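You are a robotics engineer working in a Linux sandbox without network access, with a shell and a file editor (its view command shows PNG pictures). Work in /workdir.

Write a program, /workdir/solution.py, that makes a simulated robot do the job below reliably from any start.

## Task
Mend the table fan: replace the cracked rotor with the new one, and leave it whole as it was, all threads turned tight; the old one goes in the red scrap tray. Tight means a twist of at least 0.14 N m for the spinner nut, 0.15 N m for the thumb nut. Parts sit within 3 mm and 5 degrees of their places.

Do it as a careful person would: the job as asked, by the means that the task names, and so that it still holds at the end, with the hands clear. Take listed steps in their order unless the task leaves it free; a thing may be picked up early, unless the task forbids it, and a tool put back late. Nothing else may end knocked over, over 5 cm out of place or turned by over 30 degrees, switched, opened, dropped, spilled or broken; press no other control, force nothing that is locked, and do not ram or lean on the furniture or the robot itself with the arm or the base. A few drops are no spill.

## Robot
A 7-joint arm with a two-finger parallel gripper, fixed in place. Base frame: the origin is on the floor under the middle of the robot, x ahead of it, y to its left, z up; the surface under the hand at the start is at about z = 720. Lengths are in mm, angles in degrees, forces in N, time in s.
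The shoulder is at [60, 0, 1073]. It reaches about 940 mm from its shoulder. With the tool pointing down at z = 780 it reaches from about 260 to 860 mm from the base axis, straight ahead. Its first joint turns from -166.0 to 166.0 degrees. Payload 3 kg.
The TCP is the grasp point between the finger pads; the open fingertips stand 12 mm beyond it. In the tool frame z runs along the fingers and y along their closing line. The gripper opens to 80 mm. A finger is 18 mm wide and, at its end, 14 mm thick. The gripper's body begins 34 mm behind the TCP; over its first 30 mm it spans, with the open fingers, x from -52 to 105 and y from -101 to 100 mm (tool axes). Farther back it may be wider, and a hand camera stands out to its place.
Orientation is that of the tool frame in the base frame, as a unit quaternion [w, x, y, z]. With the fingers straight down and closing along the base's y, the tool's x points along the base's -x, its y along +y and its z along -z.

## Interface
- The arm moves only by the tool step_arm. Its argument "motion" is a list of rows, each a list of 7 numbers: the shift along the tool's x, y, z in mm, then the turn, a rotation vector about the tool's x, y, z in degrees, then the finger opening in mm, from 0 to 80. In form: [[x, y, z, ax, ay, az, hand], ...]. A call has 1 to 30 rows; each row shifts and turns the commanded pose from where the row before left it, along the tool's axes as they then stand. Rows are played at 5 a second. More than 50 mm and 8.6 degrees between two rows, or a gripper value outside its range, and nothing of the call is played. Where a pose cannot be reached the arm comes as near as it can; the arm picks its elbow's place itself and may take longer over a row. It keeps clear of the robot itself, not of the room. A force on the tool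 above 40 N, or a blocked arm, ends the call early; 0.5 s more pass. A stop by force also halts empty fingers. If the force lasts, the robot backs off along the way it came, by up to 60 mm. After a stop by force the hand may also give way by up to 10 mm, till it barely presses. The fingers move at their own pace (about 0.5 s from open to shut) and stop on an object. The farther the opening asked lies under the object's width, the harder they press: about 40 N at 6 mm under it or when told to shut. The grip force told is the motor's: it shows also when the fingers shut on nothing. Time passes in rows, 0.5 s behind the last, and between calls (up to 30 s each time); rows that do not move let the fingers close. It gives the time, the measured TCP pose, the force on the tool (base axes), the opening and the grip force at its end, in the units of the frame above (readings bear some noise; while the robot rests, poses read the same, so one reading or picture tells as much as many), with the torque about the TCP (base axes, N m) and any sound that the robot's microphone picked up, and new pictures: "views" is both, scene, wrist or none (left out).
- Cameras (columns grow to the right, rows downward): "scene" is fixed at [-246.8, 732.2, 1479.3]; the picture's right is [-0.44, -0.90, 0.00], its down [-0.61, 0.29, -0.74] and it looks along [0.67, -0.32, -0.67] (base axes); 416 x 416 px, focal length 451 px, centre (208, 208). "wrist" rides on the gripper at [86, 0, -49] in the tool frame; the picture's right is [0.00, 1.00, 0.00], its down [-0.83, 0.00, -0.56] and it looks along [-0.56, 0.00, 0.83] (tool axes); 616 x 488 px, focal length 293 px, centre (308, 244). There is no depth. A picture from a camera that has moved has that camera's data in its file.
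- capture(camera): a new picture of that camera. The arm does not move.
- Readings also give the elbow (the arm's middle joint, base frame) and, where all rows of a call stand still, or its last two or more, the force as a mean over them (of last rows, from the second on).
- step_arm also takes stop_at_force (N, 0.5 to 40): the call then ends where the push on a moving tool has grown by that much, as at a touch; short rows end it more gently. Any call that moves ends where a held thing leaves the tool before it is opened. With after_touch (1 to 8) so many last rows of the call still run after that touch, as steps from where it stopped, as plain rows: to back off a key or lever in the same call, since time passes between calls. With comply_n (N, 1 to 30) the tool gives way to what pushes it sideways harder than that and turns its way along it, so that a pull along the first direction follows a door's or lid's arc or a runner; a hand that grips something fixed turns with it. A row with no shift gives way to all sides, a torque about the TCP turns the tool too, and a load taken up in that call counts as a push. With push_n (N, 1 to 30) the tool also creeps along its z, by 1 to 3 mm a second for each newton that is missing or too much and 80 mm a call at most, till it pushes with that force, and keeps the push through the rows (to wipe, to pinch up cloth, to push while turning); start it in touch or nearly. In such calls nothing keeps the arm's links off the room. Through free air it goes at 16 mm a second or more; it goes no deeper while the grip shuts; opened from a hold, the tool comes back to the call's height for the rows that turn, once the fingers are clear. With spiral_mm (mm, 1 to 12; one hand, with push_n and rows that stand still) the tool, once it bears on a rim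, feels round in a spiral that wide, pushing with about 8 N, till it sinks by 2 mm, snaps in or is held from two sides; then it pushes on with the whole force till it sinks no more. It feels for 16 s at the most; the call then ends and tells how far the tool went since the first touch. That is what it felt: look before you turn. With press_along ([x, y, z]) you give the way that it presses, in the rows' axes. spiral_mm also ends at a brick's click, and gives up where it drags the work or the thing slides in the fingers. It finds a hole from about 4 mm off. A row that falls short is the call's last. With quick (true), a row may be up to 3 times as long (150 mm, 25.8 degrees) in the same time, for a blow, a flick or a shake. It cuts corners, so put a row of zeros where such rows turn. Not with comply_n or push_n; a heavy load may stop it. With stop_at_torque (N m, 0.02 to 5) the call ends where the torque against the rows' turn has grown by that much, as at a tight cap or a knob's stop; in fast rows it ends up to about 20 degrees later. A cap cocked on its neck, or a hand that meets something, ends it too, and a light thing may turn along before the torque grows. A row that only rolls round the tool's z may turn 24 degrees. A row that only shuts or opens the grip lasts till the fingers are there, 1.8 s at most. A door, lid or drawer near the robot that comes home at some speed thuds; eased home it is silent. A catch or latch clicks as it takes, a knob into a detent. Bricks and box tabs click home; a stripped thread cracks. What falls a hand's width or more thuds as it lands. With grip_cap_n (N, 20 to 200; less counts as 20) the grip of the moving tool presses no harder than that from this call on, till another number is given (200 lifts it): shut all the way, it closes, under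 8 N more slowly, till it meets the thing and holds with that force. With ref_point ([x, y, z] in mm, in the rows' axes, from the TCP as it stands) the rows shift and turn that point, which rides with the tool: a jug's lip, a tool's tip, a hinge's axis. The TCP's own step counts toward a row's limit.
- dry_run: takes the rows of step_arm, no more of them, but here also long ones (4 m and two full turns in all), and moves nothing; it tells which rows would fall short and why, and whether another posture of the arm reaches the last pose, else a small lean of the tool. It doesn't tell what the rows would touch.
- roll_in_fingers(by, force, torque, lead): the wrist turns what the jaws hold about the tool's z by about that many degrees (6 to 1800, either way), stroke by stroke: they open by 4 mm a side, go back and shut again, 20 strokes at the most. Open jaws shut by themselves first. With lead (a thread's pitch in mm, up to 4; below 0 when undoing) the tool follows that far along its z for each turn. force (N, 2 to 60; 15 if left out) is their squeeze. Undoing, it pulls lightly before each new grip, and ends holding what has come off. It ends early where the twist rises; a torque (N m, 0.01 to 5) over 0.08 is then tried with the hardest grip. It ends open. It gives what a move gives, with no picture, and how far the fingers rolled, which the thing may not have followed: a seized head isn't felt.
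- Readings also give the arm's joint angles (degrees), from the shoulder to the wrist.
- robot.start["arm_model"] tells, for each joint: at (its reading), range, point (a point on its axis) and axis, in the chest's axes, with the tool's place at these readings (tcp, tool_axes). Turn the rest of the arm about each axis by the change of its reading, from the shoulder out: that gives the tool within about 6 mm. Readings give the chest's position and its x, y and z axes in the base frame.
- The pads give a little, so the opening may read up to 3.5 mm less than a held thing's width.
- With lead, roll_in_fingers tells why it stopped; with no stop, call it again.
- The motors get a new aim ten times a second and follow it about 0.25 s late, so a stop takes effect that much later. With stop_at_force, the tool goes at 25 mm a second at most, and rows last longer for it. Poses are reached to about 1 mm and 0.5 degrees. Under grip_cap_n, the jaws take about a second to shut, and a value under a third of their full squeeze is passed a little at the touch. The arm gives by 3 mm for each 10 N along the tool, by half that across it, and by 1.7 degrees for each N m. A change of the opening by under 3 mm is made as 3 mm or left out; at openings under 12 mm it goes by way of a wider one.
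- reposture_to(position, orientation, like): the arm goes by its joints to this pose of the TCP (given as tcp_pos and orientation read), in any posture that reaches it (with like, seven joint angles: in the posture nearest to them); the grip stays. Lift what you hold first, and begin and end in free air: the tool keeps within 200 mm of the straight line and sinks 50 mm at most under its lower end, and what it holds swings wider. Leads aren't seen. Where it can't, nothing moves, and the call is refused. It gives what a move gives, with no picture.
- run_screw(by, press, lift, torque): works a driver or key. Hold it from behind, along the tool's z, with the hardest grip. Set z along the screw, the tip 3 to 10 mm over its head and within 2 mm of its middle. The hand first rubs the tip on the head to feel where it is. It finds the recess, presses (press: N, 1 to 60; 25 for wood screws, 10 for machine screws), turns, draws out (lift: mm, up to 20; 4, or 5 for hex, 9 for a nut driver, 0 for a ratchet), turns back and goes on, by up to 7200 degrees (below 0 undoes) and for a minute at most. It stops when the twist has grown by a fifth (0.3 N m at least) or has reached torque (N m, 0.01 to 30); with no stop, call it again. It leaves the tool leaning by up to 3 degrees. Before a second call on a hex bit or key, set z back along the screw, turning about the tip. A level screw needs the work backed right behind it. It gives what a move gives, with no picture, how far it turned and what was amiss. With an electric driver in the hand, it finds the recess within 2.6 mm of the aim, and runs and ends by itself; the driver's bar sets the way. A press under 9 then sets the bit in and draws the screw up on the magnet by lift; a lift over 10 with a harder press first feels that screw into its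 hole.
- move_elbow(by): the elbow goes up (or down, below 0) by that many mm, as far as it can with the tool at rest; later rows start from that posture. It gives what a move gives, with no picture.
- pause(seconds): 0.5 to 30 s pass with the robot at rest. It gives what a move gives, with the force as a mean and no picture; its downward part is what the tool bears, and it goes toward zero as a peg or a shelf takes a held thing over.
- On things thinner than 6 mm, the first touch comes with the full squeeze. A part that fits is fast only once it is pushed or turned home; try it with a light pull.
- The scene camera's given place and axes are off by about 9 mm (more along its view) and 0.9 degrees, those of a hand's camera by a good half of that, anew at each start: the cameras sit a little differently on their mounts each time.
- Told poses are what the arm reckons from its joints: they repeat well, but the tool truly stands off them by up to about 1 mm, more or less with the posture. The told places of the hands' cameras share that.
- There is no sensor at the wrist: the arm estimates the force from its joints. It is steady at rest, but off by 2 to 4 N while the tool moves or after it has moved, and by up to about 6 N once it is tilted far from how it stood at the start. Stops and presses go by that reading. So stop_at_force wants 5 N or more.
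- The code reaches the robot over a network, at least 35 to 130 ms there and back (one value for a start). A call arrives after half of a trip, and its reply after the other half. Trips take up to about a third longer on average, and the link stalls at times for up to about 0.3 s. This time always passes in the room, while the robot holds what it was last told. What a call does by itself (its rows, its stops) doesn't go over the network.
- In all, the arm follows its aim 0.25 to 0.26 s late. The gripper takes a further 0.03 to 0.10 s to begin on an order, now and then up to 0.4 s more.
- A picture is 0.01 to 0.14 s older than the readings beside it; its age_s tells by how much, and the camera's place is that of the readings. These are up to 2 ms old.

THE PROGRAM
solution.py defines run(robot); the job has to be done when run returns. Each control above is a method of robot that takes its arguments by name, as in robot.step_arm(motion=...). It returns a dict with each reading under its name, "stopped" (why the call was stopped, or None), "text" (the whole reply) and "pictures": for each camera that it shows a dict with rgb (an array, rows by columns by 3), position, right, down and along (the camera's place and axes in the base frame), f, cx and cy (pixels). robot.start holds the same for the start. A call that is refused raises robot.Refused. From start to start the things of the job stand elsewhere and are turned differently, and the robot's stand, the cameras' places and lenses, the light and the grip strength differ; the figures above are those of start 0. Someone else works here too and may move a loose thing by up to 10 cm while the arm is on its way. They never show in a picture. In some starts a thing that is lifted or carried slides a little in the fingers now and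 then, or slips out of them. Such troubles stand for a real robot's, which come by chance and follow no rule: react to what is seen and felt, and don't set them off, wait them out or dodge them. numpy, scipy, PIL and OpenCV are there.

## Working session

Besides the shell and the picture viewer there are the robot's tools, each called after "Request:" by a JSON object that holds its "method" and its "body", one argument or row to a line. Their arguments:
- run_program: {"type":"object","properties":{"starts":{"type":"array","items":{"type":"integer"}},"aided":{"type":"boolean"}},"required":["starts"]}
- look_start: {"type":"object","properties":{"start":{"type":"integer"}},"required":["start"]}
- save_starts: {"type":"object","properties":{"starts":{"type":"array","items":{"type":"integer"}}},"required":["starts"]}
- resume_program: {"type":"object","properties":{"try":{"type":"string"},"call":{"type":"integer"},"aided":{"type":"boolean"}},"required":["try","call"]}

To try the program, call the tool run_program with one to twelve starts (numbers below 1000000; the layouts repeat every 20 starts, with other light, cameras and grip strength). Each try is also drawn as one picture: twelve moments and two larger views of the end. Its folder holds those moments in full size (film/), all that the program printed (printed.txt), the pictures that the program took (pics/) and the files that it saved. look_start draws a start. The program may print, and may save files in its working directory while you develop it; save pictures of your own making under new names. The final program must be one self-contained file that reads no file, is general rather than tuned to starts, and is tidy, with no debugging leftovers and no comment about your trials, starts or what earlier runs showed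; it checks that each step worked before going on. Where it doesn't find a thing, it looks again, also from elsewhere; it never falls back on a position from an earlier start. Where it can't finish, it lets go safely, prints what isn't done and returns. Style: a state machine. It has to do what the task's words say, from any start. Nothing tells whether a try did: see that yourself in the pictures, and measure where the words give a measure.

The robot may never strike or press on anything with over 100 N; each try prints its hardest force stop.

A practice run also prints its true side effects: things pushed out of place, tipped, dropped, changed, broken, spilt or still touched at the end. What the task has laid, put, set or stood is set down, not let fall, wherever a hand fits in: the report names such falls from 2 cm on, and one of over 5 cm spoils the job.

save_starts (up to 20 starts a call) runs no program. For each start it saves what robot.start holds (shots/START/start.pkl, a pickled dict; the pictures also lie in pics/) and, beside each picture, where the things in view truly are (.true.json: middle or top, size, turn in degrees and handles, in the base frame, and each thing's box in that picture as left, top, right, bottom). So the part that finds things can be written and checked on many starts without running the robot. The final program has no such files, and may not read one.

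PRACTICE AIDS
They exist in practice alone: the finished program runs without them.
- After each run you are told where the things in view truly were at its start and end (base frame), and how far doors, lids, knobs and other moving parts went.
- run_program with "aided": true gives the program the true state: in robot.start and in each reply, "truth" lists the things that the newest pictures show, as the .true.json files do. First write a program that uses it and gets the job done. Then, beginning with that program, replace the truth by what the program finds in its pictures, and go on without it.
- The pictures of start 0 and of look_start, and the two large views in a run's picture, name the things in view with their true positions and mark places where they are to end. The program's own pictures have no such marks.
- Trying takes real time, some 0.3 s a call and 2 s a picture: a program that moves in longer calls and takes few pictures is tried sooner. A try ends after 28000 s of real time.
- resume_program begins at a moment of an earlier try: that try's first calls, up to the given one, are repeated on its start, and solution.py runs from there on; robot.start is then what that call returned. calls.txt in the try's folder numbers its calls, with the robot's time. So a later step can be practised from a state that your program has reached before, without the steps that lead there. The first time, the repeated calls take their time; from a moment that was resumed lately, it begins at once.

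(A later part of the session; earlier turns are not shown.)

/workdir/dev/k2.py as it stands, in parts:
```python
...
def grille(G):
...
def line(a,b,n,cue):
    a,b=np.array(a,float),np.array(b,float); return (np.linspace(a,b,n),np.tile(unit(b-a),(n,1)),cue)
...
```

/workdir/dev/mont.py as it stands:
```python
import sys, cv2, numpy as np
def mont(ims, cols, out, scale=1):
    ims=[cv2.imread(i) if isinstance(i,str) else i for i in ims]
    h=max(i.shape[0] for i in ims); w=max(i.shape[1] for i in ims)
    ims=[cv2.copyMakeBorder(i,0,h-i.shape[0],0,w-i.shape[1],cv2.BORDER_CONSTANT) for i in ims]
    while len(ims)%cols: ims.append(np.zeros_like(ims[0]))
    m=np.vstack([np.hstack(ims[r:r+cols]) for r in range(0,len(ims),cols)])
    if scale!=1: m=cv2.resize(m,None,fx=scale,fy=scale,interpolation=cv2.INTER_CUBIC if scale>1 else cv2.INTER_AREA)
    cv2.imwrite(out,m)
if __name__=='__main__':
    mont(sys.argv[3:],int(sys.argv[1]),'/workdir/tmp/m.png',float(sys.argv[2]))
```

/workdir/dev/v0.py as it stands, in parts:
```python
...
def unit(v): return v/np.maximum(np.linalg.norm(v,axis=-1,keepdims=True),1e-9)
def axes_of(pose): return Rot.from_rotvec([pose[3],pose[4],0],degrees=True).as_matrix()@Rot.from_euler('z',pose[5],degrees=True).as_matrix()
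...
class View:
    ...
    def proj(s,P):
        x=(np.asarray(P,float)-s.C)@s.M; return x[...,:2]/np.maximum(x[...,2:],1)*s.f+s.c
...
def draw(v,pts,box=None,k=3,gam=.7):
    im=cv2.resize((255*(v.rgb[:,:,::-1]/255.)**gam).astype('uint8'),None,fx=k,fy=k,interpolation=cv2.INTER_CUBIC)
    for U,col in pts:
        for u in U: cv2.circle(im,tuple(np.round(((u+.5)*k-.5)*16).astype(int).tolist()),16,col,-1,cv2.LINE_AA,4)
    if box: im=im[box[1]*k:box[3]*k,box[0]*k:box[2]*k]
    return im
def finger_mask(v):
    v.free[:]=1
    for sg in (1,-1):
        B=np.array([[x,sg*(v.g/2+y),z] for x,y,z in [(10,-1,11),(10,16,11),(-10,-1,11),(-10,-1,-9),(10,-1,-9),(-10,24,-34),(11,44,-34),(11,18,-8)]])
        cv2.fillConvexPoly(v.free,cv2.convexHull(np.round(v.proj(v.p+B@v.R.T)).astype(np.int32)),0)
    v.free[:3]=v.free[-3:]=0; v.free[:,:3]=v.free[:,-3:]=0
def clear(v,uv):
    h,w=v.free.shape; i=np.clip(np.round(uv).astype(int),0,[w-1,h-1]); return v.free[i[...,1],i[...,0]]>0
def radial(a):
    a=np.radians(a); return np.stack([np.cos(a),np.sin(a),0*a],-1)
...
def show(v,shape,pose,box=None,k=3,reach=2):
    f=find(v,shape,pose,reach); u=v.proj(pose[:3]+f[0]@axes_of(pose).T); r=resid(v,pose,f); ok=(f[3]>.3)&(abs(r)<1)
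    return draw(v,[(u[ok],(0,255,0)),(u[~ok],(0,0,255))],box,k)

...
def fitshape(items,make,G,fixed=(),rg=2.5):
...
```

View /workdir/tmp/m.png

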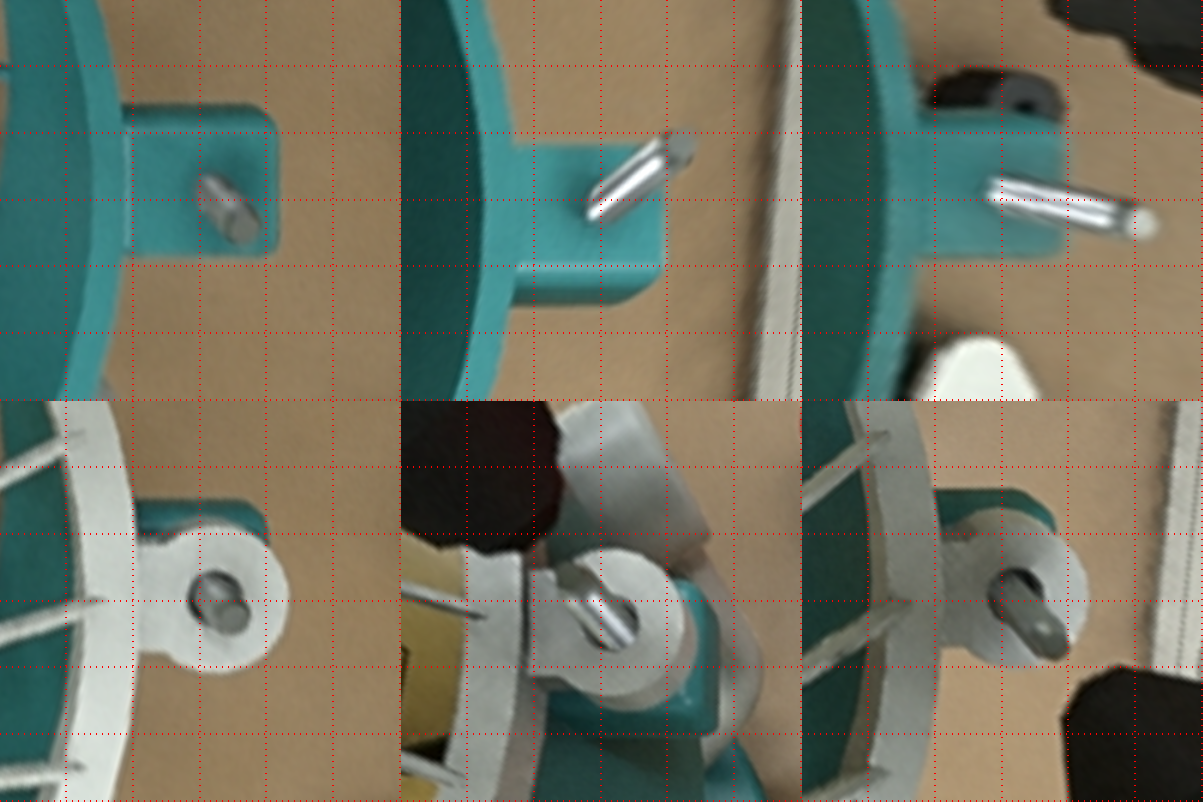

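```bash
cd /workdir; cat > dev/k4.py <<'E'
import sys; sys.path.insert(0,'dev')
from k3 import *
def outline(eye,V,n,cue,order=None):
    d=unit(eye-V.mean(0)); a=unit(np.cross([.31,.83,.11],d)); b=np.cross(d,a); W=V-eye
    if order is None: order=cv2.convexHull((np.c_[W@a,W@b]/-(W@d)[:,None]).astype(np.float32),returnPoints=False)[:,0]
    H=V[order]; return H,order
def lathe(eye,prof,cue,n=48):
    # silhouette of a convex solid of revolution: for each direction about the line of sight, the outermost rim point
    a=np.arange(0,360,360/n); out=[]
    e=radial(np.arange(0,360,360/n)); V=np.concatenate([e*r+UP*z for r,z in prof])
    return V
H0=dict(ro=100.,ri=95.6,lw=9.,lt=9.,le=122.5)
def housing(H):
    def shape(eye):
        a=np.arange(0,360,3.); a=a[abs((a+60)%120-60)>9]; e=radial(a); seen=((eye-100*e)*e).sum(1)>0
        out=[arc(H['ro'],0,a[~seen],'teal'),arc(H['ro'],0,a[seen],'light'),arc(H['ri'],0,np.arange(0,360,3.),'light',-1)]
        for e in radial(np.arange(3)*120.):
            t=np.cross(UP,e)
            for s in (1,-1):
                low=-H['lt']*(s*eye@t>9); out.append(line(*[e*r+s*t*H['lw']+UP*low for r in (103,117)][::-s],10,'teal'))
        return out
    return shape
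N0=dict(r=10.75,z0=4.,z1=16.,rc=7.,rh=3.3,zh=15.7)
def sides(eye,r0,z0,r1,z1,cue,n):
    th=np.degrees(np.arctan2(eye[1],eye[0])); h=np.degrees(np.arccos(min(1,11/np.hypot(*eye[:2]))))
    return th,h
def tangent(eye,r):
    return np.degrees(np.arctan2(eye[1],eye[0])),np.degrees(np.arccos(min(1,r/np.hypot(*eye[:2]))))
def nut(N):
    def shape(eye):
        th,h=tangent(eye,10.75)
        out=[arc(N['r'],N['z1'],th+np.linspace(h,360-h,25),'dark'),arc(N['rh'],N['zh'],np.arange(0,360,20.),'dark')]
        out+=[arc(N['r'],N['z0'],th+s*np.linspace(50,h,4),'dark') for s in (1,-1)]+[arc(N['rc'],0,th+np.linspace(-40,40,9),'dark')]
        for s in (1,-1): out.append(line(*[radial(np.array(th+s*h))*N['r']+UP*z for z in (5,15)][::s],6,'dark'))
        return out
    return shape
S0=dict(r=15.6,z0=0.,z1=12.,r2=12.,z2=17.)
def spinner(N):
    def shape(eye):
        th,h=tangent(eye,15.6)
        out=[arc(N['r'],N['z0'],th+np.linspace(-h,h,31),'dark'),arc(N['r2'],N['z2'],th+np.linspace(140,220,13),'dark')]
        out+=[arc(N['r'],N['z1'],th+s*np.linspace(h,h+20,4),'dark') for s in (1,-1)]
        for s in (1,-1): out.append(line(*[radial(np.array(th+s*h))*N['r']+UP*z for z in (1,11)][::s],6,'dark'))
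        return out
    return shape
C=pickle.load(open('tmp/cal2.pkl','rb'))
def load(s,n):
    v=View(f'runs/007_start{s}/x_{n}.pkl',C[s][0]); finger_mask(v); return v
def tr(v,name,p=None):
    T=[t for t in v.truth if t['name']==name]; return min(T,key=lambda t:np.linalg.norm(np.array(t['centre'][:2])-(v.p[:2] if p is None else p[:2])))
if __name__=='__main__':
    I=[]
    for s in (7,13):
        for n in ['open0','open1','open2','spoff','old0','old1','shaft0','shaft1','shaft2','shaft3','newon','spon']:
            v=load(s,n); I.append([v,fit([v],housing(H0),np.r_[v.p[:2],855,0,0,46],[3,3,0,0,0,2],(6,4,2))[0],s])
    H=H0
    for it in range(3):
        H=fitshape([i[:2] for i in I],housing,H); print(H)
        for i in I: i[1],*z=fit([i[0]],housing(H),i[1],[3,3,0,0,0,1],(3,2)); it==2 and print(i[2],i[0].name,i[1],*z)
    ims=[show(I[k][0],housing(H),I[k][1],k=1) for k in (1,8)]
    J=[]
    for v,p,s in I:
        if v.name[2:6] in('open','spon'): J.append([v,np.r_[p[:2],846,0,0,0]])
    S=S0
    for it in range(4): S=fitshape(J,spinner,S,rg=4-.5*it); print(S)
    ims.append(show(J[2][0],spinner(S),J[2][1],(250,220,400,350),k=4))
    K=[]
    for s in C:
        for n in ['cal1','cal2','cal3','pre0']:
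            v=load(s,n); p=fit([v],grille(G),C[s][1],[3,3,3,1,1,1],(3,2,1.5))[0]
            for a in (0,120,240): 
                P=np.r_[p[:3]+axes_of(p)@(radial(np.array(float(a)))*114.3+UP*4),0,0,0]
                if clear(v,v.proj(P[:3]+UP*8)): K.append([v,P,p,a])
    N=N0
    for it in range(4): N=fitshape([k[:2] for k in K],nut,N,rg=3-.3*it); print(N)
    R=[]
    for v,P,p,a in K:
        f=fit([v],nut(N),P,[2,2,0,0,0,0],(3,2)); d=f[0]-P; e=radial(np.array(a+p[5])); R.append([d[:3]@e,d[:3]@np.cross(UP,e),f[1],fit([v],nut(N),P,[0,0,2,0,0,0],(3,2))[0][2]-859])
    print(np.mean(R,0),np.std(R,0),np.min(R,0),np.max(R,0))
    v,P,_,_=[k for k in K if 'pre0' in k[0].name][0]; ims.append(show(v,nut(N),P,(260,250,400,370),k=4))
    mont(ims,2,'tmp/m.png')
E
time python3 dev/k4.py
```

```text
{'ro': 100.26, 'ri': 95.39, 'lw': 9.04, 'lt': 9.24, 'le': 122.5}
{'ro': 100.31, 'ri': 95.3, 'lw': 9.1, 'lt': 9.3, 'le': 122.5}
{'ro': 100.29, 'ri': 95.27, 'lw': 9.18, 'lt': 9.28, 'le': 122.5}
7 x_open0.pkl [306.9  406.5  855.     0.     0.    45.65] 0.89 0.43
7 x_open1.pkl [307.07 406.78 855.     0.     0.    45.49] 0.92 0.14
7 x_open2.pkl [306.75 406.6  855.     0.     0.    46.22] 0.91 0.29
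7 x_spoff.pkl [306.54 406.66 855.     0.     0.    45.3 ] 0.85 0.34
7 x_old0.pkl [306.72 406.34 855.     0.     0.    46.15] 0.9 0.29
7 x_old1.pkl [306.42 406.5  855.     0.     0.    45.89] 0.94 0.25
7 x_shaft0.pkl [306.36 406.78 855.     0.     0.    45.52] 0.89 0.34
7 x_shaft1.pkl [306.72 406.72 855.     0.     0.    45.47] 0.91 0.16
7 x_shaft2.pkl [306.38 406.53 855.     0.     0.    46.13] 0.91 0.15
7 x_shaft3.pkl [306.94 407.17 855.     0.     0.    45.46] 0.84 0.54
7 x_newon.pkl [306.26 406.64 855.     0.     0.    45.88] 0.88 0.47
7 x_spon.pkl [306.56 406.71 855.     0.     0.    46.03] 0.89 0.28
13 x_open0.pkl [413.39 368.96 855.     0.     0.    45.96] 0.86 0.14
13 x_open1.pkl [413.81 369.03 855.     0.     0.    45.73] 0.93 0.23
13 x_open2.pkl [413.78 368.99 855.     0.     0.    46.25] 0.89 0.37
13 x_spoff.pkl [413.47 368.88 855.     0.     0.    46.19] 0.58 0.72
13 x_old0.pkl [413.39 368.99 855.     0.     0.    45.86] 0.89 0.17
13 x_old1.pkl [413.5  369.31 855.     0.     0.    46.33] 0.81 0.36
13 x_shaft0.pkl [413.07 368.94 855.     0.     0.    45.96] 0.89 0.16
13 x_shaft1.pkl [413.9  368.75 855.     0.     0.    45.78] 0.9 0.17
13 x_shaft2.pkl [413.56 369.32 855.     0.     0.    46.32] 0.76 0.38
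13 x_shaft3.pkl [413.95 369.29 855.     0.     0.    45.74] 0.8 0.48
13 x_newon.pkl [413.56 369.09 855.     0.     0.    46.3 ] 0.73 0.47
13 x_spon.pkl [413.3  369.37 855.     0.     0.    46.04] 0.88 0.32
{'r': 15.36, 'z0': 0.25, 'z1': 12.38, 'r2': 14.91, 'z2': 15.79}
{'r': 15.36, 'z0': 0.25, 'z1': 12.41, 'r2': 15.09, 'z2': 15.61}
{'r': 15.36, 'z0': 0.25, 'z1': 12.41, 'r2': 15.08, 'z2': 15.62}
{'r': 15.36, 'z0': 0.25, 'z1': 12.35, 'r2': 15.07, 'z2': 15.63}
{'r': 11.01, 'z0': 4.22, 'z1': 14.98, 'rc': 8.47, 'rh': 3.2, 'zh': 14.57}
{'r': 11.03, 'z0': 4.29, 'z1': 14.95, 'rc': 8.53, 'rh': 3.08, 'zh': 14.48}
{'r': 11.03, 'z0': 4.31, 'z1': 14.96, 'rc': 8.52, 'rh': 3.05, 'zh': 14.46}
{'r': 11.03, 'z0': 4.32, 'z1': 14.95, 'rc': 8.51, 'rh': 3.03, 'zh': 14.45}
[-0.2   0.02  0.81  0.08] [0.17 0.26 0.18 0.55] [-0.61 -0.4   0.33 -0.81] [0.11 0.6  1.   2.76]
real	0m17.522s
user	0m19.712s
sys	0m0.536s
```

View /workdir/tmp/m.png

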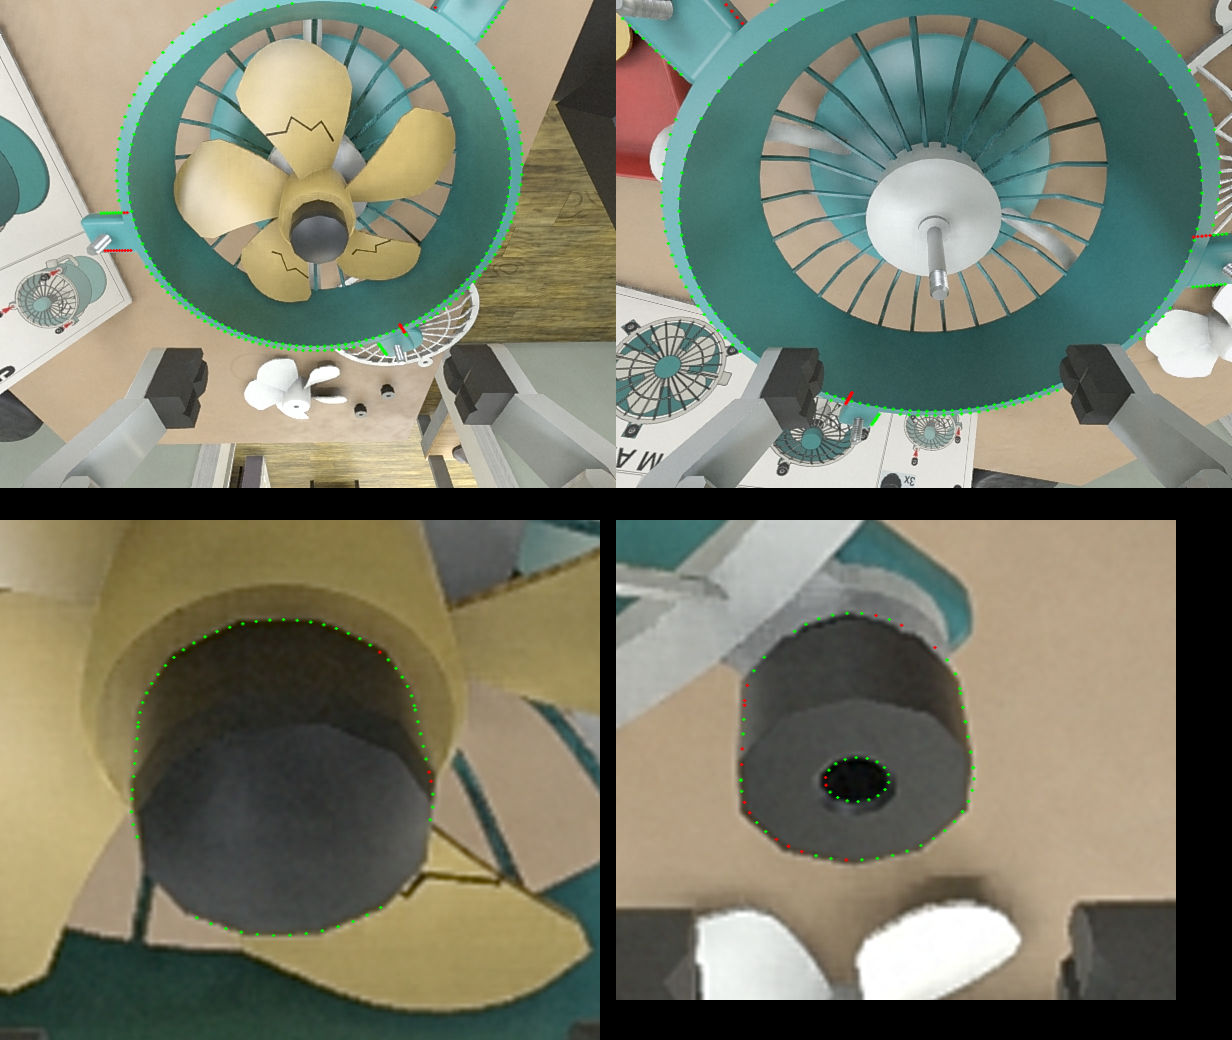

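```bash
cd /workdir; grep -nE "^(in|more|touch|spiral|got|set|down|on|try|lift|grip|spin)" runs/007_start13/printed.txt | sed -E 's/rt[0-9]+ //; s/ p\[[0-9.-]+, [0-9.-]+, / z[/' | cut -c1-170 | head -90
```

```text
3:down t15.8 z[881.0] F[-2.5, 1.5, 0.1] Tz0.14 w29.7 ff0.1 j-57  [304.0, 401.0, 867.0] y-45.0 t0
13:lift t95.9 z[900.4] F[-0.1, 1.1, -2.4] Tz-0.18 w20.7 ff32.9 j-57  [304.0, 404.0, 888.0] y-129.0 t0
15:set nut0 t102.2 z[740.7] F[-0.8, 2.6, 1.3] Tz0.06 w20.7 ff32.4 j29 stopped in row 1: the force on the tool changed by as much as was asked; the commanded pose now lies
16:down t111.5 z[880.4] F[-1.9, 1.9, 1.6] Tz-0.15 w29.7 ff0.1 j-22  [442.0, 262.0, 867.0] y-46.0 t0
26:lift t191.8 z[900.3] F[-3.1, 2.0, -1.5] Tz-0.24 w21.6 ff33.0 j-22  [443.0, 260.0, 888.0] y-157.0 t0
29:set nut1 t201.2 z[739.8] F[-0.7, 2.2, 1.1] Tz0.1 w21.6 ff33.3 j35 stopped in row 2: the force on the tool changed by as much as was asked; the commanded pose now lies 
30:down t209.9 z[881.3] F[-2.6, 1.8, 0.3] Tz0.09 w29.5 ff0.0 j57  [492.0, 451.0, 867.0] y-44.0 t0
40:lift t289.0 z[900.8] F[-1.0, 1.5, -1.0] Tz-0.14 w20.9 ff33.4 j55  [493.0, 451.0, 888.0] y-163.0 t0
42:set nut2 t295.5 z[740.3] F[-1.9, 1.4, 2.2] Tz0.18 w20.7 ff33.1 j46 stopped in row 1: the force on the tool changed by as much as was asked; the commanded pose now lies
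46:set grille t315.2 z[762.3] F[-0.2, 1.7, -1.8] Tz-0.04 w41.2 ff31.5 j68 stopped in row 1: the force on the tool changed by as much as was asked; the commanded pose now 
47:spin t328.6 z[865.0] F[-0.7, 0.1, 1.4] Tz0.03 w41.9 ff0.1 j-38  [414.0, 369.0, 856.0] y-44.0 t0
48:grip t330.0 z[865.0] F[-1.0, 0.3, 1.5] Tz0.01 w30.8 ff32.8 j-38  
49:try ccw t331.5 z[865.0] F[-1.6, 2.8, 0.2] Tz0.18 w30.8 ff33.0 j-52 stopped in row 3: the torque grew by the amount asked; the commanded pose is now the measured one [4
51:try ccw t334.1 z[865.2] F[-2.0, 1.5, 0.5] Tz0.11 w30.6 ff32.9 j-97  [414.0, 369.0, 856.0] y18.0 t0
64:lift t411.6 z[895.3] F[-2.2, 1.0, -1.9] Tz-0.06 w30.8 ff33.4 j-21  [414.0, 369.0, 883.0] y-61.0 t0
66:set spinner t418.1 z[741.4] F[-0.2, 1.8, 1.2] Tz-0.01 w30.8 ff33.3 j48 stopped in row 1: the force on the tool changed by as much as was asked; the commanded pose now 
70:set old t440.8 z[762.9] F[0.2, 0.9, 0.2] Tz-0.04 w42.7 ff33.1 j-2 stopped in row 1: the force on the tool changed by as much as was asked; the commanded pose now lies 
72:touch new t474.0 z[891.7] F[-2.4, 1.7, 0.8] Tz0.13 w41.9 ff32.5 j-20  
74:down t476.9 z[847.2] F[-0.2, 2.7, 0.4] Tz0.06 w41.8 ff33.1 j-18 stopped in row 2: the force on the tool changed by as much as was asked; the commanded pose now lies on
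75:on t478.7 z[884.6] F[-2.4, 1.8, -2.7] Tz-0.18 w55.8 ff0.1 j-19  [419.0, 368.0, 827.0] y-71.0 t0
76:got t490.0 z[739.0] F[-1.3, 0.0, -0.5] Tz-0.03 w30.8 ff32.9 j51  [98.0, 497.0, 730.0] y-72.0 t0
78:touch spinner t499.3 z[872.9] F[-2.1, 1.1, 1.3] Tz-0.08 w30.8 ff33.1 j-138 stopped in row 4: the force on the tool changed by as much as was asked; the commanded pose 
79:in0 t502.4 z[872.6] F[-2.8, 2.8, 1.0] Tz-0.07 w31.0 ff26.0 j-74 stopped in row 5: the torque grew by the amount asked; the commanded pose is now the measured one [414.
80:in1 t507.1 z[873.0] F[0.4, 3.8, -0.3] Tz-0.04 w31.0 ff26.1 j-129 stopped in row 3: the torque grew by the amount asked; the commanded pose is now the measured one [414
81:in2 t514.6 z[873.5] F[-0.5, 2.6, 0.9] Tz-0.07 w40.7 ff0.0 j-138  [414.0, 369.0, 862.0] y105.0 t0
82:in3 t522.4 z[872.8] F[-2.0, 1.8, 1.1] Tz-0.06 w40.9 ff0.0 j-137  [414.0, 369.0, 861.0] y-133.0 t0
83:in4 t529.6 z[872.3] F[-2.3, 1.0, 0.2] Tz-0.1 w41.4 ff0.0 j-137  [414.0, 369.0, 861.0] y-2.0 t0
84:in5 t536.6 z[870.8] F[-1.6, 1.7, 0.2] Tz-0.05 w40.9 ff0.0 j-136  [414.0, 370.0, 860.0] y120.0 t0
85:in6 t542.3 z[869.7] F[-1.1, 1.5, -0.1] Tz0.06 w41.4 ff0.3 j-137  [414.0, 370.0, 859.0] y-117.0 t0
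86:in7 t547.7 z[869.8] F[0.3, 3.0, -0.4] Tz-0.09 w40.9 ff0.0 j-136  [414.0, 370.0, 858.0] y5.0 t0
87:in8 t549.4 z[869.7] F[-3.0, 3.0, 0.4] Tz-0.2 w30.4 ff25.9 j-120 stopped in row 3: the torque grew by the amount asked; the commanded pose is now the measured one [414.
88:in9 t558.9 z[869.0] F[-0.5, 2.0, 0.4] Tz-0.2 w40.9 ff0.0 j-136  [414.0, 370.0, 857.0] y110.0 t0
89:in10 t560.5 z[868.9] F[-3.1, 0.8, 0.9] Tz-0.05 w30.4 ff25.4 j-99 stopped in row 4: the torque grew by the amount asked; the commanded pose is now the measured one [414
90:in11 t570.0 z[868.1] F[-1.7, 0.0, -0.7] Tz-0.01 w40.7 ff0.1 j-136  [414.0, 370.0, 856.0] y-167.0 t0
91:in12 t572.4 z[867.3] F[0.8, 1.8, 0.3] Tz-0.14 w31.0 ff26.2 j-6 stopped in row 8: the torque grew by the amount asked; the commanded pose is now the measured one [414.0
92:more t573.4 z[867.3] F[-1.7, 1.5, 0.7] Tz0.14 w30.8 ff32.6 j-0  [414.0, 370.0, 856.0] y65.0 t0
94:more t574.3 z[867.3] F[-0.8, 0.5, 0.5] Tz0.19 w30.8 ff33.0 j5  [414.0, 370.0, 856.0] y59.0 t0
96:more t575.3 z[867.3] F[-1.5, 1.9, 1.8] Tz0.28 w30.8 ff32.6 j11  [414.0, 370.0, 856.0] y57.0 t0
98:more t576.3 z[867.3] F[-0.5, 0.7, 1.4] Tz0.24 w30.4 ff31.6 j17  [414.0, 370.0, 856.0] y57.0 t0
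100:more t577.3 z[867.3] F[-1.5, 2.9, 1.0] Tz0.13 w30.2 ff31.1 j22  [414.0, 370.0, 856.0] y57.0 t0
103:got t589.5 z[757.1] F[-2.8, 3.2, 0.6] Tz0.09 w41.9 ff32.9 j62  [-6.0, 687.0, 740.0] y-40.0 t0
105:touch grille t599.2 z[903.7] F[-2.8, 0.7, 1.6] Tz0.05 w41.9 ff32.5 j6 stopped in row 2: the force on the tool changed by as much as was asked; the commanded pose now 
108:got t608.8 z[736.5] F[-1.8, 0.7, 2.0] Tz-0.08 w20.9 ff33.0 j30  [198.0, 397.0, 728.0] y173.0 t0
110:touch nut0 t618.3 z[887.1] F[-1.6, 1.2, 2.9] Tz0.26 w20.7 ff33.2 j-153 stopped in row 3: the force on the tool changed by as much as was asked; the commanded pose now
112:spiral t624.7 z[883.9] F[-0.4, 1.6, 1.7] Tz0.03 w20.7 ff32.9 j-153 stopped in row 2: it sank and bears again, or is held from two sides; the commanded pose is now the
116:in0 t634.9 z[886.2] F[-2.7, 3.2, -0.6] Tz0.04 w29.9 ff0.0 j-154  [303.0, 397.0, 872.0] y56.0 t0
117:in1 t644.1 z[885.8] F[-2.1, 1.4, -2.1] Tz-0.05 w30.1 ff0.0 j-154  [302.0, 396.0, 871.0] y137.0 t0
118:in2 t654.3 z[885.5] F[-1.9, 1.1, -1.6] Tz-0.13 w29.9 ff0.1 j-153  [302.0, 396.0, 871.0] y-126.0 t0
119:in3 t664.9 z[884.8] F[-1.1, 1.7, -0.5] Tz-0.17 w30.4 ff0.1 j-154  [302.0, 396.0, 870.0] y-35.0 t0
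120:in4 t677.1 z[882.9] F[-1.7, 1.5, 0.3] Tz0.01 w30.8 ff0.0 j-152 stopped in row 30: the torque grew by the amount asked; the commanded pose is now the measured one [302
121:in5 t687.6 z[882.4] F[0.0, 1.6, -1.0] Tz0.07 w29.9 ff0.0 j-152  [302.0, 396.0, 868.0] y148.0 t0
122:in6 t696.3 z[882.0] F[-2.4, 1.4, -0.8] Tz-0.01 w30.8 ff0.0 j-152  [302.0, 396.0, 868.0] y-133.0 t0
123:in7 t704.9 z[881.8] F[-1.5, 2.0, -0.6] Tz-0.1 w29.9 ff0.1 j-152  [301.0, 396.0, 867.0] y-39.0 t0
124:in8 t706.2 z[881.6] F[-0.4, 1.7, 3.4] Tz0.12 w20.9 ff19.9 j-143 stopped in row 3: the torque grew by the amount asked; the commanded pose is now the measured one [301
125:got t719.4 z[736.6] F[-2.3, 2.0, -0.7] Tz-0.02 w21.8 ff32.7 j39  [204.0, 461.0, 728.0] y-153.0 t0
127:touch nut1 t727.4 z[883.8] F[-2.7, 0.8, 2.8] Tz-0.02 w21.8 ff33.0 j-117 stopped in row 4: the force on the tool changed by as much as was asked; the commanded pose no
```

```bash
cd /workdir; cat dev/e5.py | head -70; tail -42 runs/006_start13/printed.txt | sed -E 's/rt[0-9]+ //; s/ p\[[0-9.-]+, [0-9.-]+, / z[/' | cut -c1-170
```

```text
UV = np.array([[1,1],[-1,1]])/2**.5
def near(x, name, p):
    return min(thing(x.o, name), key=lambda t: np.linalg.norm(np.array(t['centre'][:2]) - p[:2]))
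def roll(a, g, dz=0, per=24):
    n = int(np.ceil(abs(a)/per-1e-6)); return [[0,0,dz/n,0,0,a/n,g]]*n
def fix(x, p, g):
    d = x.R.T @ (np.asarray(p) - x.p); return [[*d,0,0,0,g]]
def unscrew(x, p, quick=False):
    x.go([*p,960], 45, g=29); x.shot('pre%d'%p[0])
    x.step(roll(95 - x.o['joint angles'][6], 29))
    x.go([*p,900]); x.go([*p,883], stop_at_force=8); x.say('down', 'thumb nut')
    zs = []
    for k in range(16):
        top = near(x,'thumb nut',p)['foot_top_z'][1]; zs.append(top)
        if len(zs) > 3 and zs[-1] <= zs[-4]: break
        z = max(883, top+2)
        x.step(fix(x,[*p,z],29) + [[0,0,0,0,0,0,17]] + roll(-288, 17, -.8) + [[0,0,0,0,0,0,29]] + roll(288, 29)); x.say(f'{(k+1)*.8:.1f}', 'thumb nut')
    x.shot('off%d'%p[0])
    x.grip(10); x.say('grip')
    x.step([[0,0,-5,0,0,0,10]]*4, stop_at_force=6); x.say('lift', 'thumb nut'); x.shot('lift%d'%p[0])
    return not x.o['stopped']
def run(robot):
    x = X(robot)
    c = np.array(thing(robot.start, 'spinner nut')[0]['centre'][:2])
    N = [c + 114.3*np.array([np.cos(a), np.sin(a)]) for a in np.radians([165, -75, 45])]
    which = round(robot.start['tcp_pos'][0])
    if which == 360:
        N = [n+[0,-.3] for n in N]
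        for i, p in enumerate(N):
            if not unscrew(x, p): return
            h = x.p[2] - near(x,'thumb nut',p)['foot_top_z'][0]
            q = UV @ [-290-50*i, 380]
            x.go([*p,960]); x.go([*q,960], 90); x.go([*q,728+h]); x.say('over'); x.go([*q,715+h], stop_at_force=5); x.say('set','thumb nut')
            x.grip(40); x.go([*q,790]); x.shot(f'put{i}'); x.say('put','thumb nut'); x.go([*q,960])
        x.go([*c,1000], 45, g=60); x.shot('nonuts')
        x.go([*c,920]); x.go([*c,893], stop_at_force=8); x.grip(0); x.say('knob', 'front grille'); x.shot('knob')
        x.go([*c,915], stop_at_force=8); x.say('up', 'front grille'); x.shot('gup')
        x.go([*c,980]); x.shot('gup2'); q = UV @ [480, 470]
        x.go([*q,980], 0); x.go([*q,770]); x.shot('gover'); x.go([*q,750], stop_at_force=5); x.say('gset', 'front grille'); x.grip(70); x.go([*q,860]); x.shot('gput'); x.go([*q,980])
        x.go([*c,1000], 45, g=80); x.shot('open0'); x.go([*c,940], 135); x.shot('open1'); x.go([*c,900], 45); x.shot('open2'); x.say()
    elif which == 201:
        p = N[0]
        x.go([*p,960], 195, g=29); x.go([*p,900]); x.shot('a'); x.go([*p,880], stop_at_force=8); x.say('down', 'thumb nut')
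        x.grip(0); x.say('grip')
        for k in range(6):
            x.step(roll(12, 0, per=6), stop_at_torque=.25); x.say('tight', 'thumb nut')
        x.grip(29); x.say('open'); x.step(roll(-70, 29)); x.grip(0, grip_cap_n=200)
        for k in range(5):
            x.step(roll(12, 0, per=6)); x.say('force', 'thumb nut'); print(x.o['text'].split('chest axes')[1])
        x.grip(29); x.say('open', 'thumb nut')
    elif which == 345:
        p = N[0]
        x.go([*p,960], 45, g=29)
        for a in (25.8, 30, 36, 48, 72):
            for s in (-1, 1):
                try: x.step([[0,0,0,0,0,s*a,29]]*int(144//a), quick=True); x.say(f'quick {a}')
                except robot.Refused as e: print(a, e)
        x.step(roll(-144,29)); x.say('plain'); x.step(roll(144,29)); x.say('plain')
        x.go([*p,900]); x.shot('a'); x.go([*p,883.5], stop_at_force=8); x.say('down', 'thumb nut')
        o = x.take(robot.roll_in_fingers(by=-720, lead=-1, torque=.5)); x.sync(); x.say('rif', 'thumb nut'); print(o['text'].split('chest axes')[1])
        o = x.take(robot.roll_in_fingers(by=1000, lead=1, torque=.2)); x.sync(); x.say('rif', 'thumb nut'); print(o['text'].split('chest axes')[1])
quick 25.8 t3.5 z[959.8] F[0.9, 2.1, 0.4] Tz-0.03 w29.3 ff0.1 j-116  
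quick 25.8 t5.1 z[959.9] F[-1.9, 2.2, 0.4] Tz-0.08 w29.3 ff0.0 j13  
30 row 1 steps farther than a row can; nothing moved
30 row 1 steps farther than a row can; nothing moved
36 row 1 steps farther than a row can; nothing moved
36 row 1 steps farther than a row can; nothing moved
48 row 1 steps farther than a row can; nothing moved
48 row 1 steps farther than a row can; nothing moved
72 row 1 steps farther than a row can; nothing moved
72 row 1 steps farther than a row can; nothing moved
plain t7.6 z[959.6] F[-1.0, 1.3, -0.4] Tz0.03 w29.3 ff0.1 j-131  
plain t9.4 z[959.7] F[0.0, 1.6, -0.3] Tz-0.13 w29.3 ff0.0 j14  
down t11.7 z[883.3] F[-1.1, 0.6, 0.1] Tz0.13 w29.3 ff0.1 j16  [304.0, 401.0, 867.0] y-45.0 t0
rif t60.6 z[885.3] F[-1.1, 1.6, 0.1] Tz-0.03 w34.9 ff0.2 j-161  [303.0, 401.0, 869.0] y-45.0 t0
: [[1.0, 0.0, 0.0], [0.0, 1.0, 0.0], [0.0, 0.0, 1.0]]
fingers rolled: -720.0
strokes: 5
rif t108.1 z[885.0] F[-1.3, 1.1, -0.4] Tz0.1 w34.6 ff0.1 j8 the twist at the wrist rose to the torque asked for [303.0, 401.0, 867.0] y-57.0 t0
: [[1.0, 0.0, 0.0], [0.0, 1.0, 0.0], [0.0, 0.0, 1.0]]
fingers rolled: 740.0
strokes: 6
stopped: the twist at the wrist rose to the torque asked for
```

```bash
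cd /workdir; cat > tmp/f.py <<'E'
import json,glob,numpy as np
UV=np.array([[1,1],[-1,1]])/2**.5
for s in range(20):
    T={}
    for f in glob.glob(f'shots/{s}/pics/*.true.json'):
        for t in json.load(open(f))['things']: T[t['name']]=t
    c=np.array(T['spinner nut']['centre'][:2]); r=np.array(T['new rotor']['handles'][0][:2]); t=np.array(T['red scrap tray']['centre'][:2]); L=np.array(T['leaflet']['centre'][:2])
    f=UV.T@c; print(s,'fan',f.round(),'rot',(UV.T@r-f).round(),'tray',(UV.T@t-f).round(),T['red scrap tray']['yaw']+45,'leaf',(UV.T@L-f).round(),'d',[int(np.hypot(*(p-[60,0]))) for p in (c,r,t)])
E
python3 tmp/f.py; cat dev/g3.py | head -30
```

```text
import pickle, numpy as np, cv2
from mont import mont
ims=[]
for i in range(20):
    s=pickle.load(open(f'/workdir/shots/{i}/start.pkl','rb'))
    U,Vv=np.meshgrid(np.arange(-900,900,4.),np.arange(1300,100,-4.))
    P=np.dstack([(U+Vv)/2**.5,(Vv-U)/2**.5,np.full_like(U,720)])
    p=s['pictures']['scene']; x=(P-p['position'])@np.array([p['right'],p['down'],p['along']]).T
    uv=(x[...,:2]/x[...,2:]*p['f']+[p['cx'],p['cy']]).astype(np.float32)
    im=cv2.remap(p['rgb'][:,:,::-1],uv[...,0],uv[...,1],cv2.INTER_LINEAR)
    cv2.circle(im,(225,325),200,(0,255,255),1); cv2.putText(im,str(i),(5,20),0,.7,(255,255,255),2)
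    ims.append(im)
mont(ims,4,'/workdir/tmp/m.png')Traceback (most recent call last):
  File "/workdir/tmp/f.py", line 7, in <module>
    c=np.array(T['spinner nut']['centre'][:2]); r=np.array(T['new rotor']['handles'][0][:2]); t=np.array(T['red scrap tray']['centre'][:2]); L=np.array(T['leaflet']['centre'][:2])
                                                                                                         ~^^^^^^^^^^^^^^^^^^
KeyError: 'red scrap tray'
```

```bash
cd /workdir; sed -i "s/t=np.array(T\['red scrap tray'\]\['centre'\]\[:2\])/t=np.array(T['fan scrap']['top'][:2])/; s/T\['red scrap tray'\]\['yaw'\]/T['fan scrap']['yaw']/" tmp/f.py; python3 tmp/f.py
```

```text
Traceback (most recent call last):
  File "/workdir/tmp/f.py", line 7, in <module>
    c=np.array(T['spinner nut']['centre'][:2]); r=np.array(T['new rotor']['handles'][0][:2]); t=np.array(T['fan scrap']['top'][:2]); L=np.array(T['leaflet']['centre'][:2])
                                                                                                                                                ~^^^^^^^^^^^
KeyError: 'leaflet'
```

```bash
cd /workdir; sed -i "s/T\['leaflet'\]\['centre'\]\[:2\]/T.get('leaflet',T['spinner nut'])['centre'][:2]/" tmp/f.py; python3 tmp/f.py; python3 dev/mont.py 5 0.5 $(for s in $(seq 0 19); do ls shots/$s/pics/*wrist.png; done)
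```

```text
0 fan [ 30. 655.] rot [-300.   38.] tray [304.   0.] -36.0 leaf [0. 0.] d [612, 721, 678]
1 fan [-20. 505.] rot [-343.  -91.] tray [328.  27.] 5.0 leaf [-38. 264.] d [466, 549, 556]
2 fan [ 30. 705.] rot [-356.  -36.] tray [308. -18.] -8.0 leaf [0. 0.] d [662, 726, 709]
3 fan [ 30. 655.] rot [-247.   32.] tray [284.  16.] 29.0 leaf [0. 0.] d [612, 694, 684]
4 fan [-20. 655.] rot [-286.   28.] tray [324.  51.] 14.0 leaf [0. 0.] d [615, 728, 713]
5 fan [-20. 605.] rot [-236.  -28.] tray [326.  86.] 23.0 leaf [0. 0.] d [566, 612, 700]
6 fan [ 80. 605.] rot [-249.   96.] tray [325.  19.] -30.0 leaf [0. 0.] d [563, 691, 684]
7 fan [-70. 506.] rot [-377.   23.] tray [279. -16.] 17.0 leaf [ 28. 320.] d [476, 690, 477]
8 fan [-20. 655.] rot [-288.   -6.] tray [265. -22.] -7.0 leaf [0. 0.] d [615, 700, 624]
9 fan [ 30. 555.] rot [-358.  -42.] tray [332. 139.] 18.0 leaf [0. 0.] d [512, 598, 726]
10 fan [-21. 555.] rot [-283.  -44.] tray [342.  54.] -2.0 leaf [0. 0.] d [516, 582, 631]
11 fan [-20. 505.] rot [-263.  -48.] tray [294.  98.] -8.0 leaf [0. 0.] d [466, 526, 606]
12 fan [-70. 655.] rot [-261.  -30.] tray [286.  54.] 18.0 leaf [0. 0.] d [623, 692, 688]
13 fan [ 30. 555.] rot [-313.    4.] tray [266. -37.] 0.0 leaf [0. 0.] d [512, 610, 539]
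14 fan [-21. 555.] rot [-334.  -47.] tray [315. -27.] 11.0 leaf [0. 0.] d [516, 611, 547]
15 fan [ 30. 555.] rot [-252.   40.] tray [308. -16.] 30.0 leaf [0. 0.] d [512, 612, 578]
16 fan [ 80. 705.] rot [-264.  -42.] tray [280. 106.] 7.0 leaf [0. 0.] d [663, 660, 831]
17 fan [ 30. 555.] rot [-351.  -15.] tray [344.  16.] -28.0 leaf [0. 0.] d [512, 616, 624]
18 fan [-21. 555.] rot [-249.   -7.] tray [349. -20.] 22.0 leaf [0. 0.] d [516, 594, 570]
19 fan [-70. 555.] rot [-235.   90.] tray [317.  49.] -8.0 leaf [0. 0.] d [524, 695, 598]
```

View /workdir/tmp/m.png

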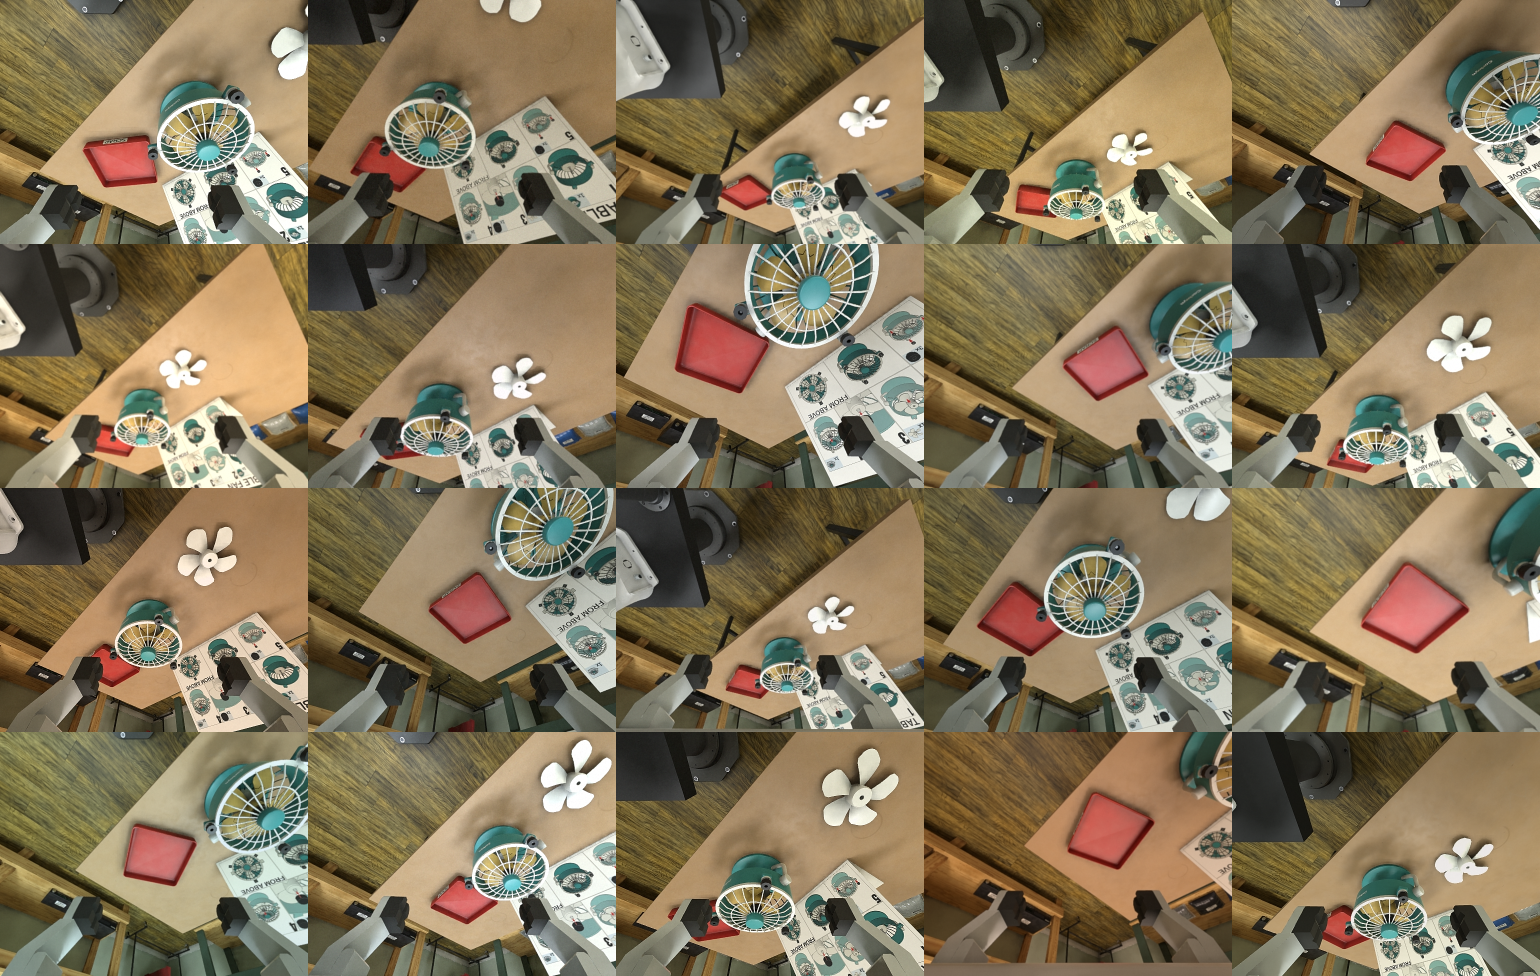

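```bash
cd /workdir; cat > tmp/f.py <<'E'
import sys; sys.path.insert(0,'dev')
from k4 import *
v=load(7,'new1'); im=draw(v,[],(110,20,540,380),3,1)
for x in range(120,540,20): cv2.putText(im,str(x),((x-110)*3-12,12),0,.4,(0,255,255),1); im[:,(x-110)*3+1][::8]=(0,0,255)
for y in range(40,380,20): cv2.putText(im,str(y),(0,(y-20)*3+4),0,.4,(0,255,255),1); im[(y-20)*3+1,:][::8]=(0,0,255)
cv2.imwrite('tmp/m.png',im); print(tr(v,'new rotor'),v.p,v.C)
E
python3 tmp/f.py
```

```text
{'name': 'new rotor', 'centre': [56.0, 686.0, 739.0], 'size': [166.0, 165.0, 38.0], 'yaw': -171.0, 'tilt': 0, 'foot_top_z': [720.0, 758.0], 'handles': [[58.0, 690.0, 751.0]]} [ 57.91 690.05 801.83] [ 65.17 605.39 847.64]
```

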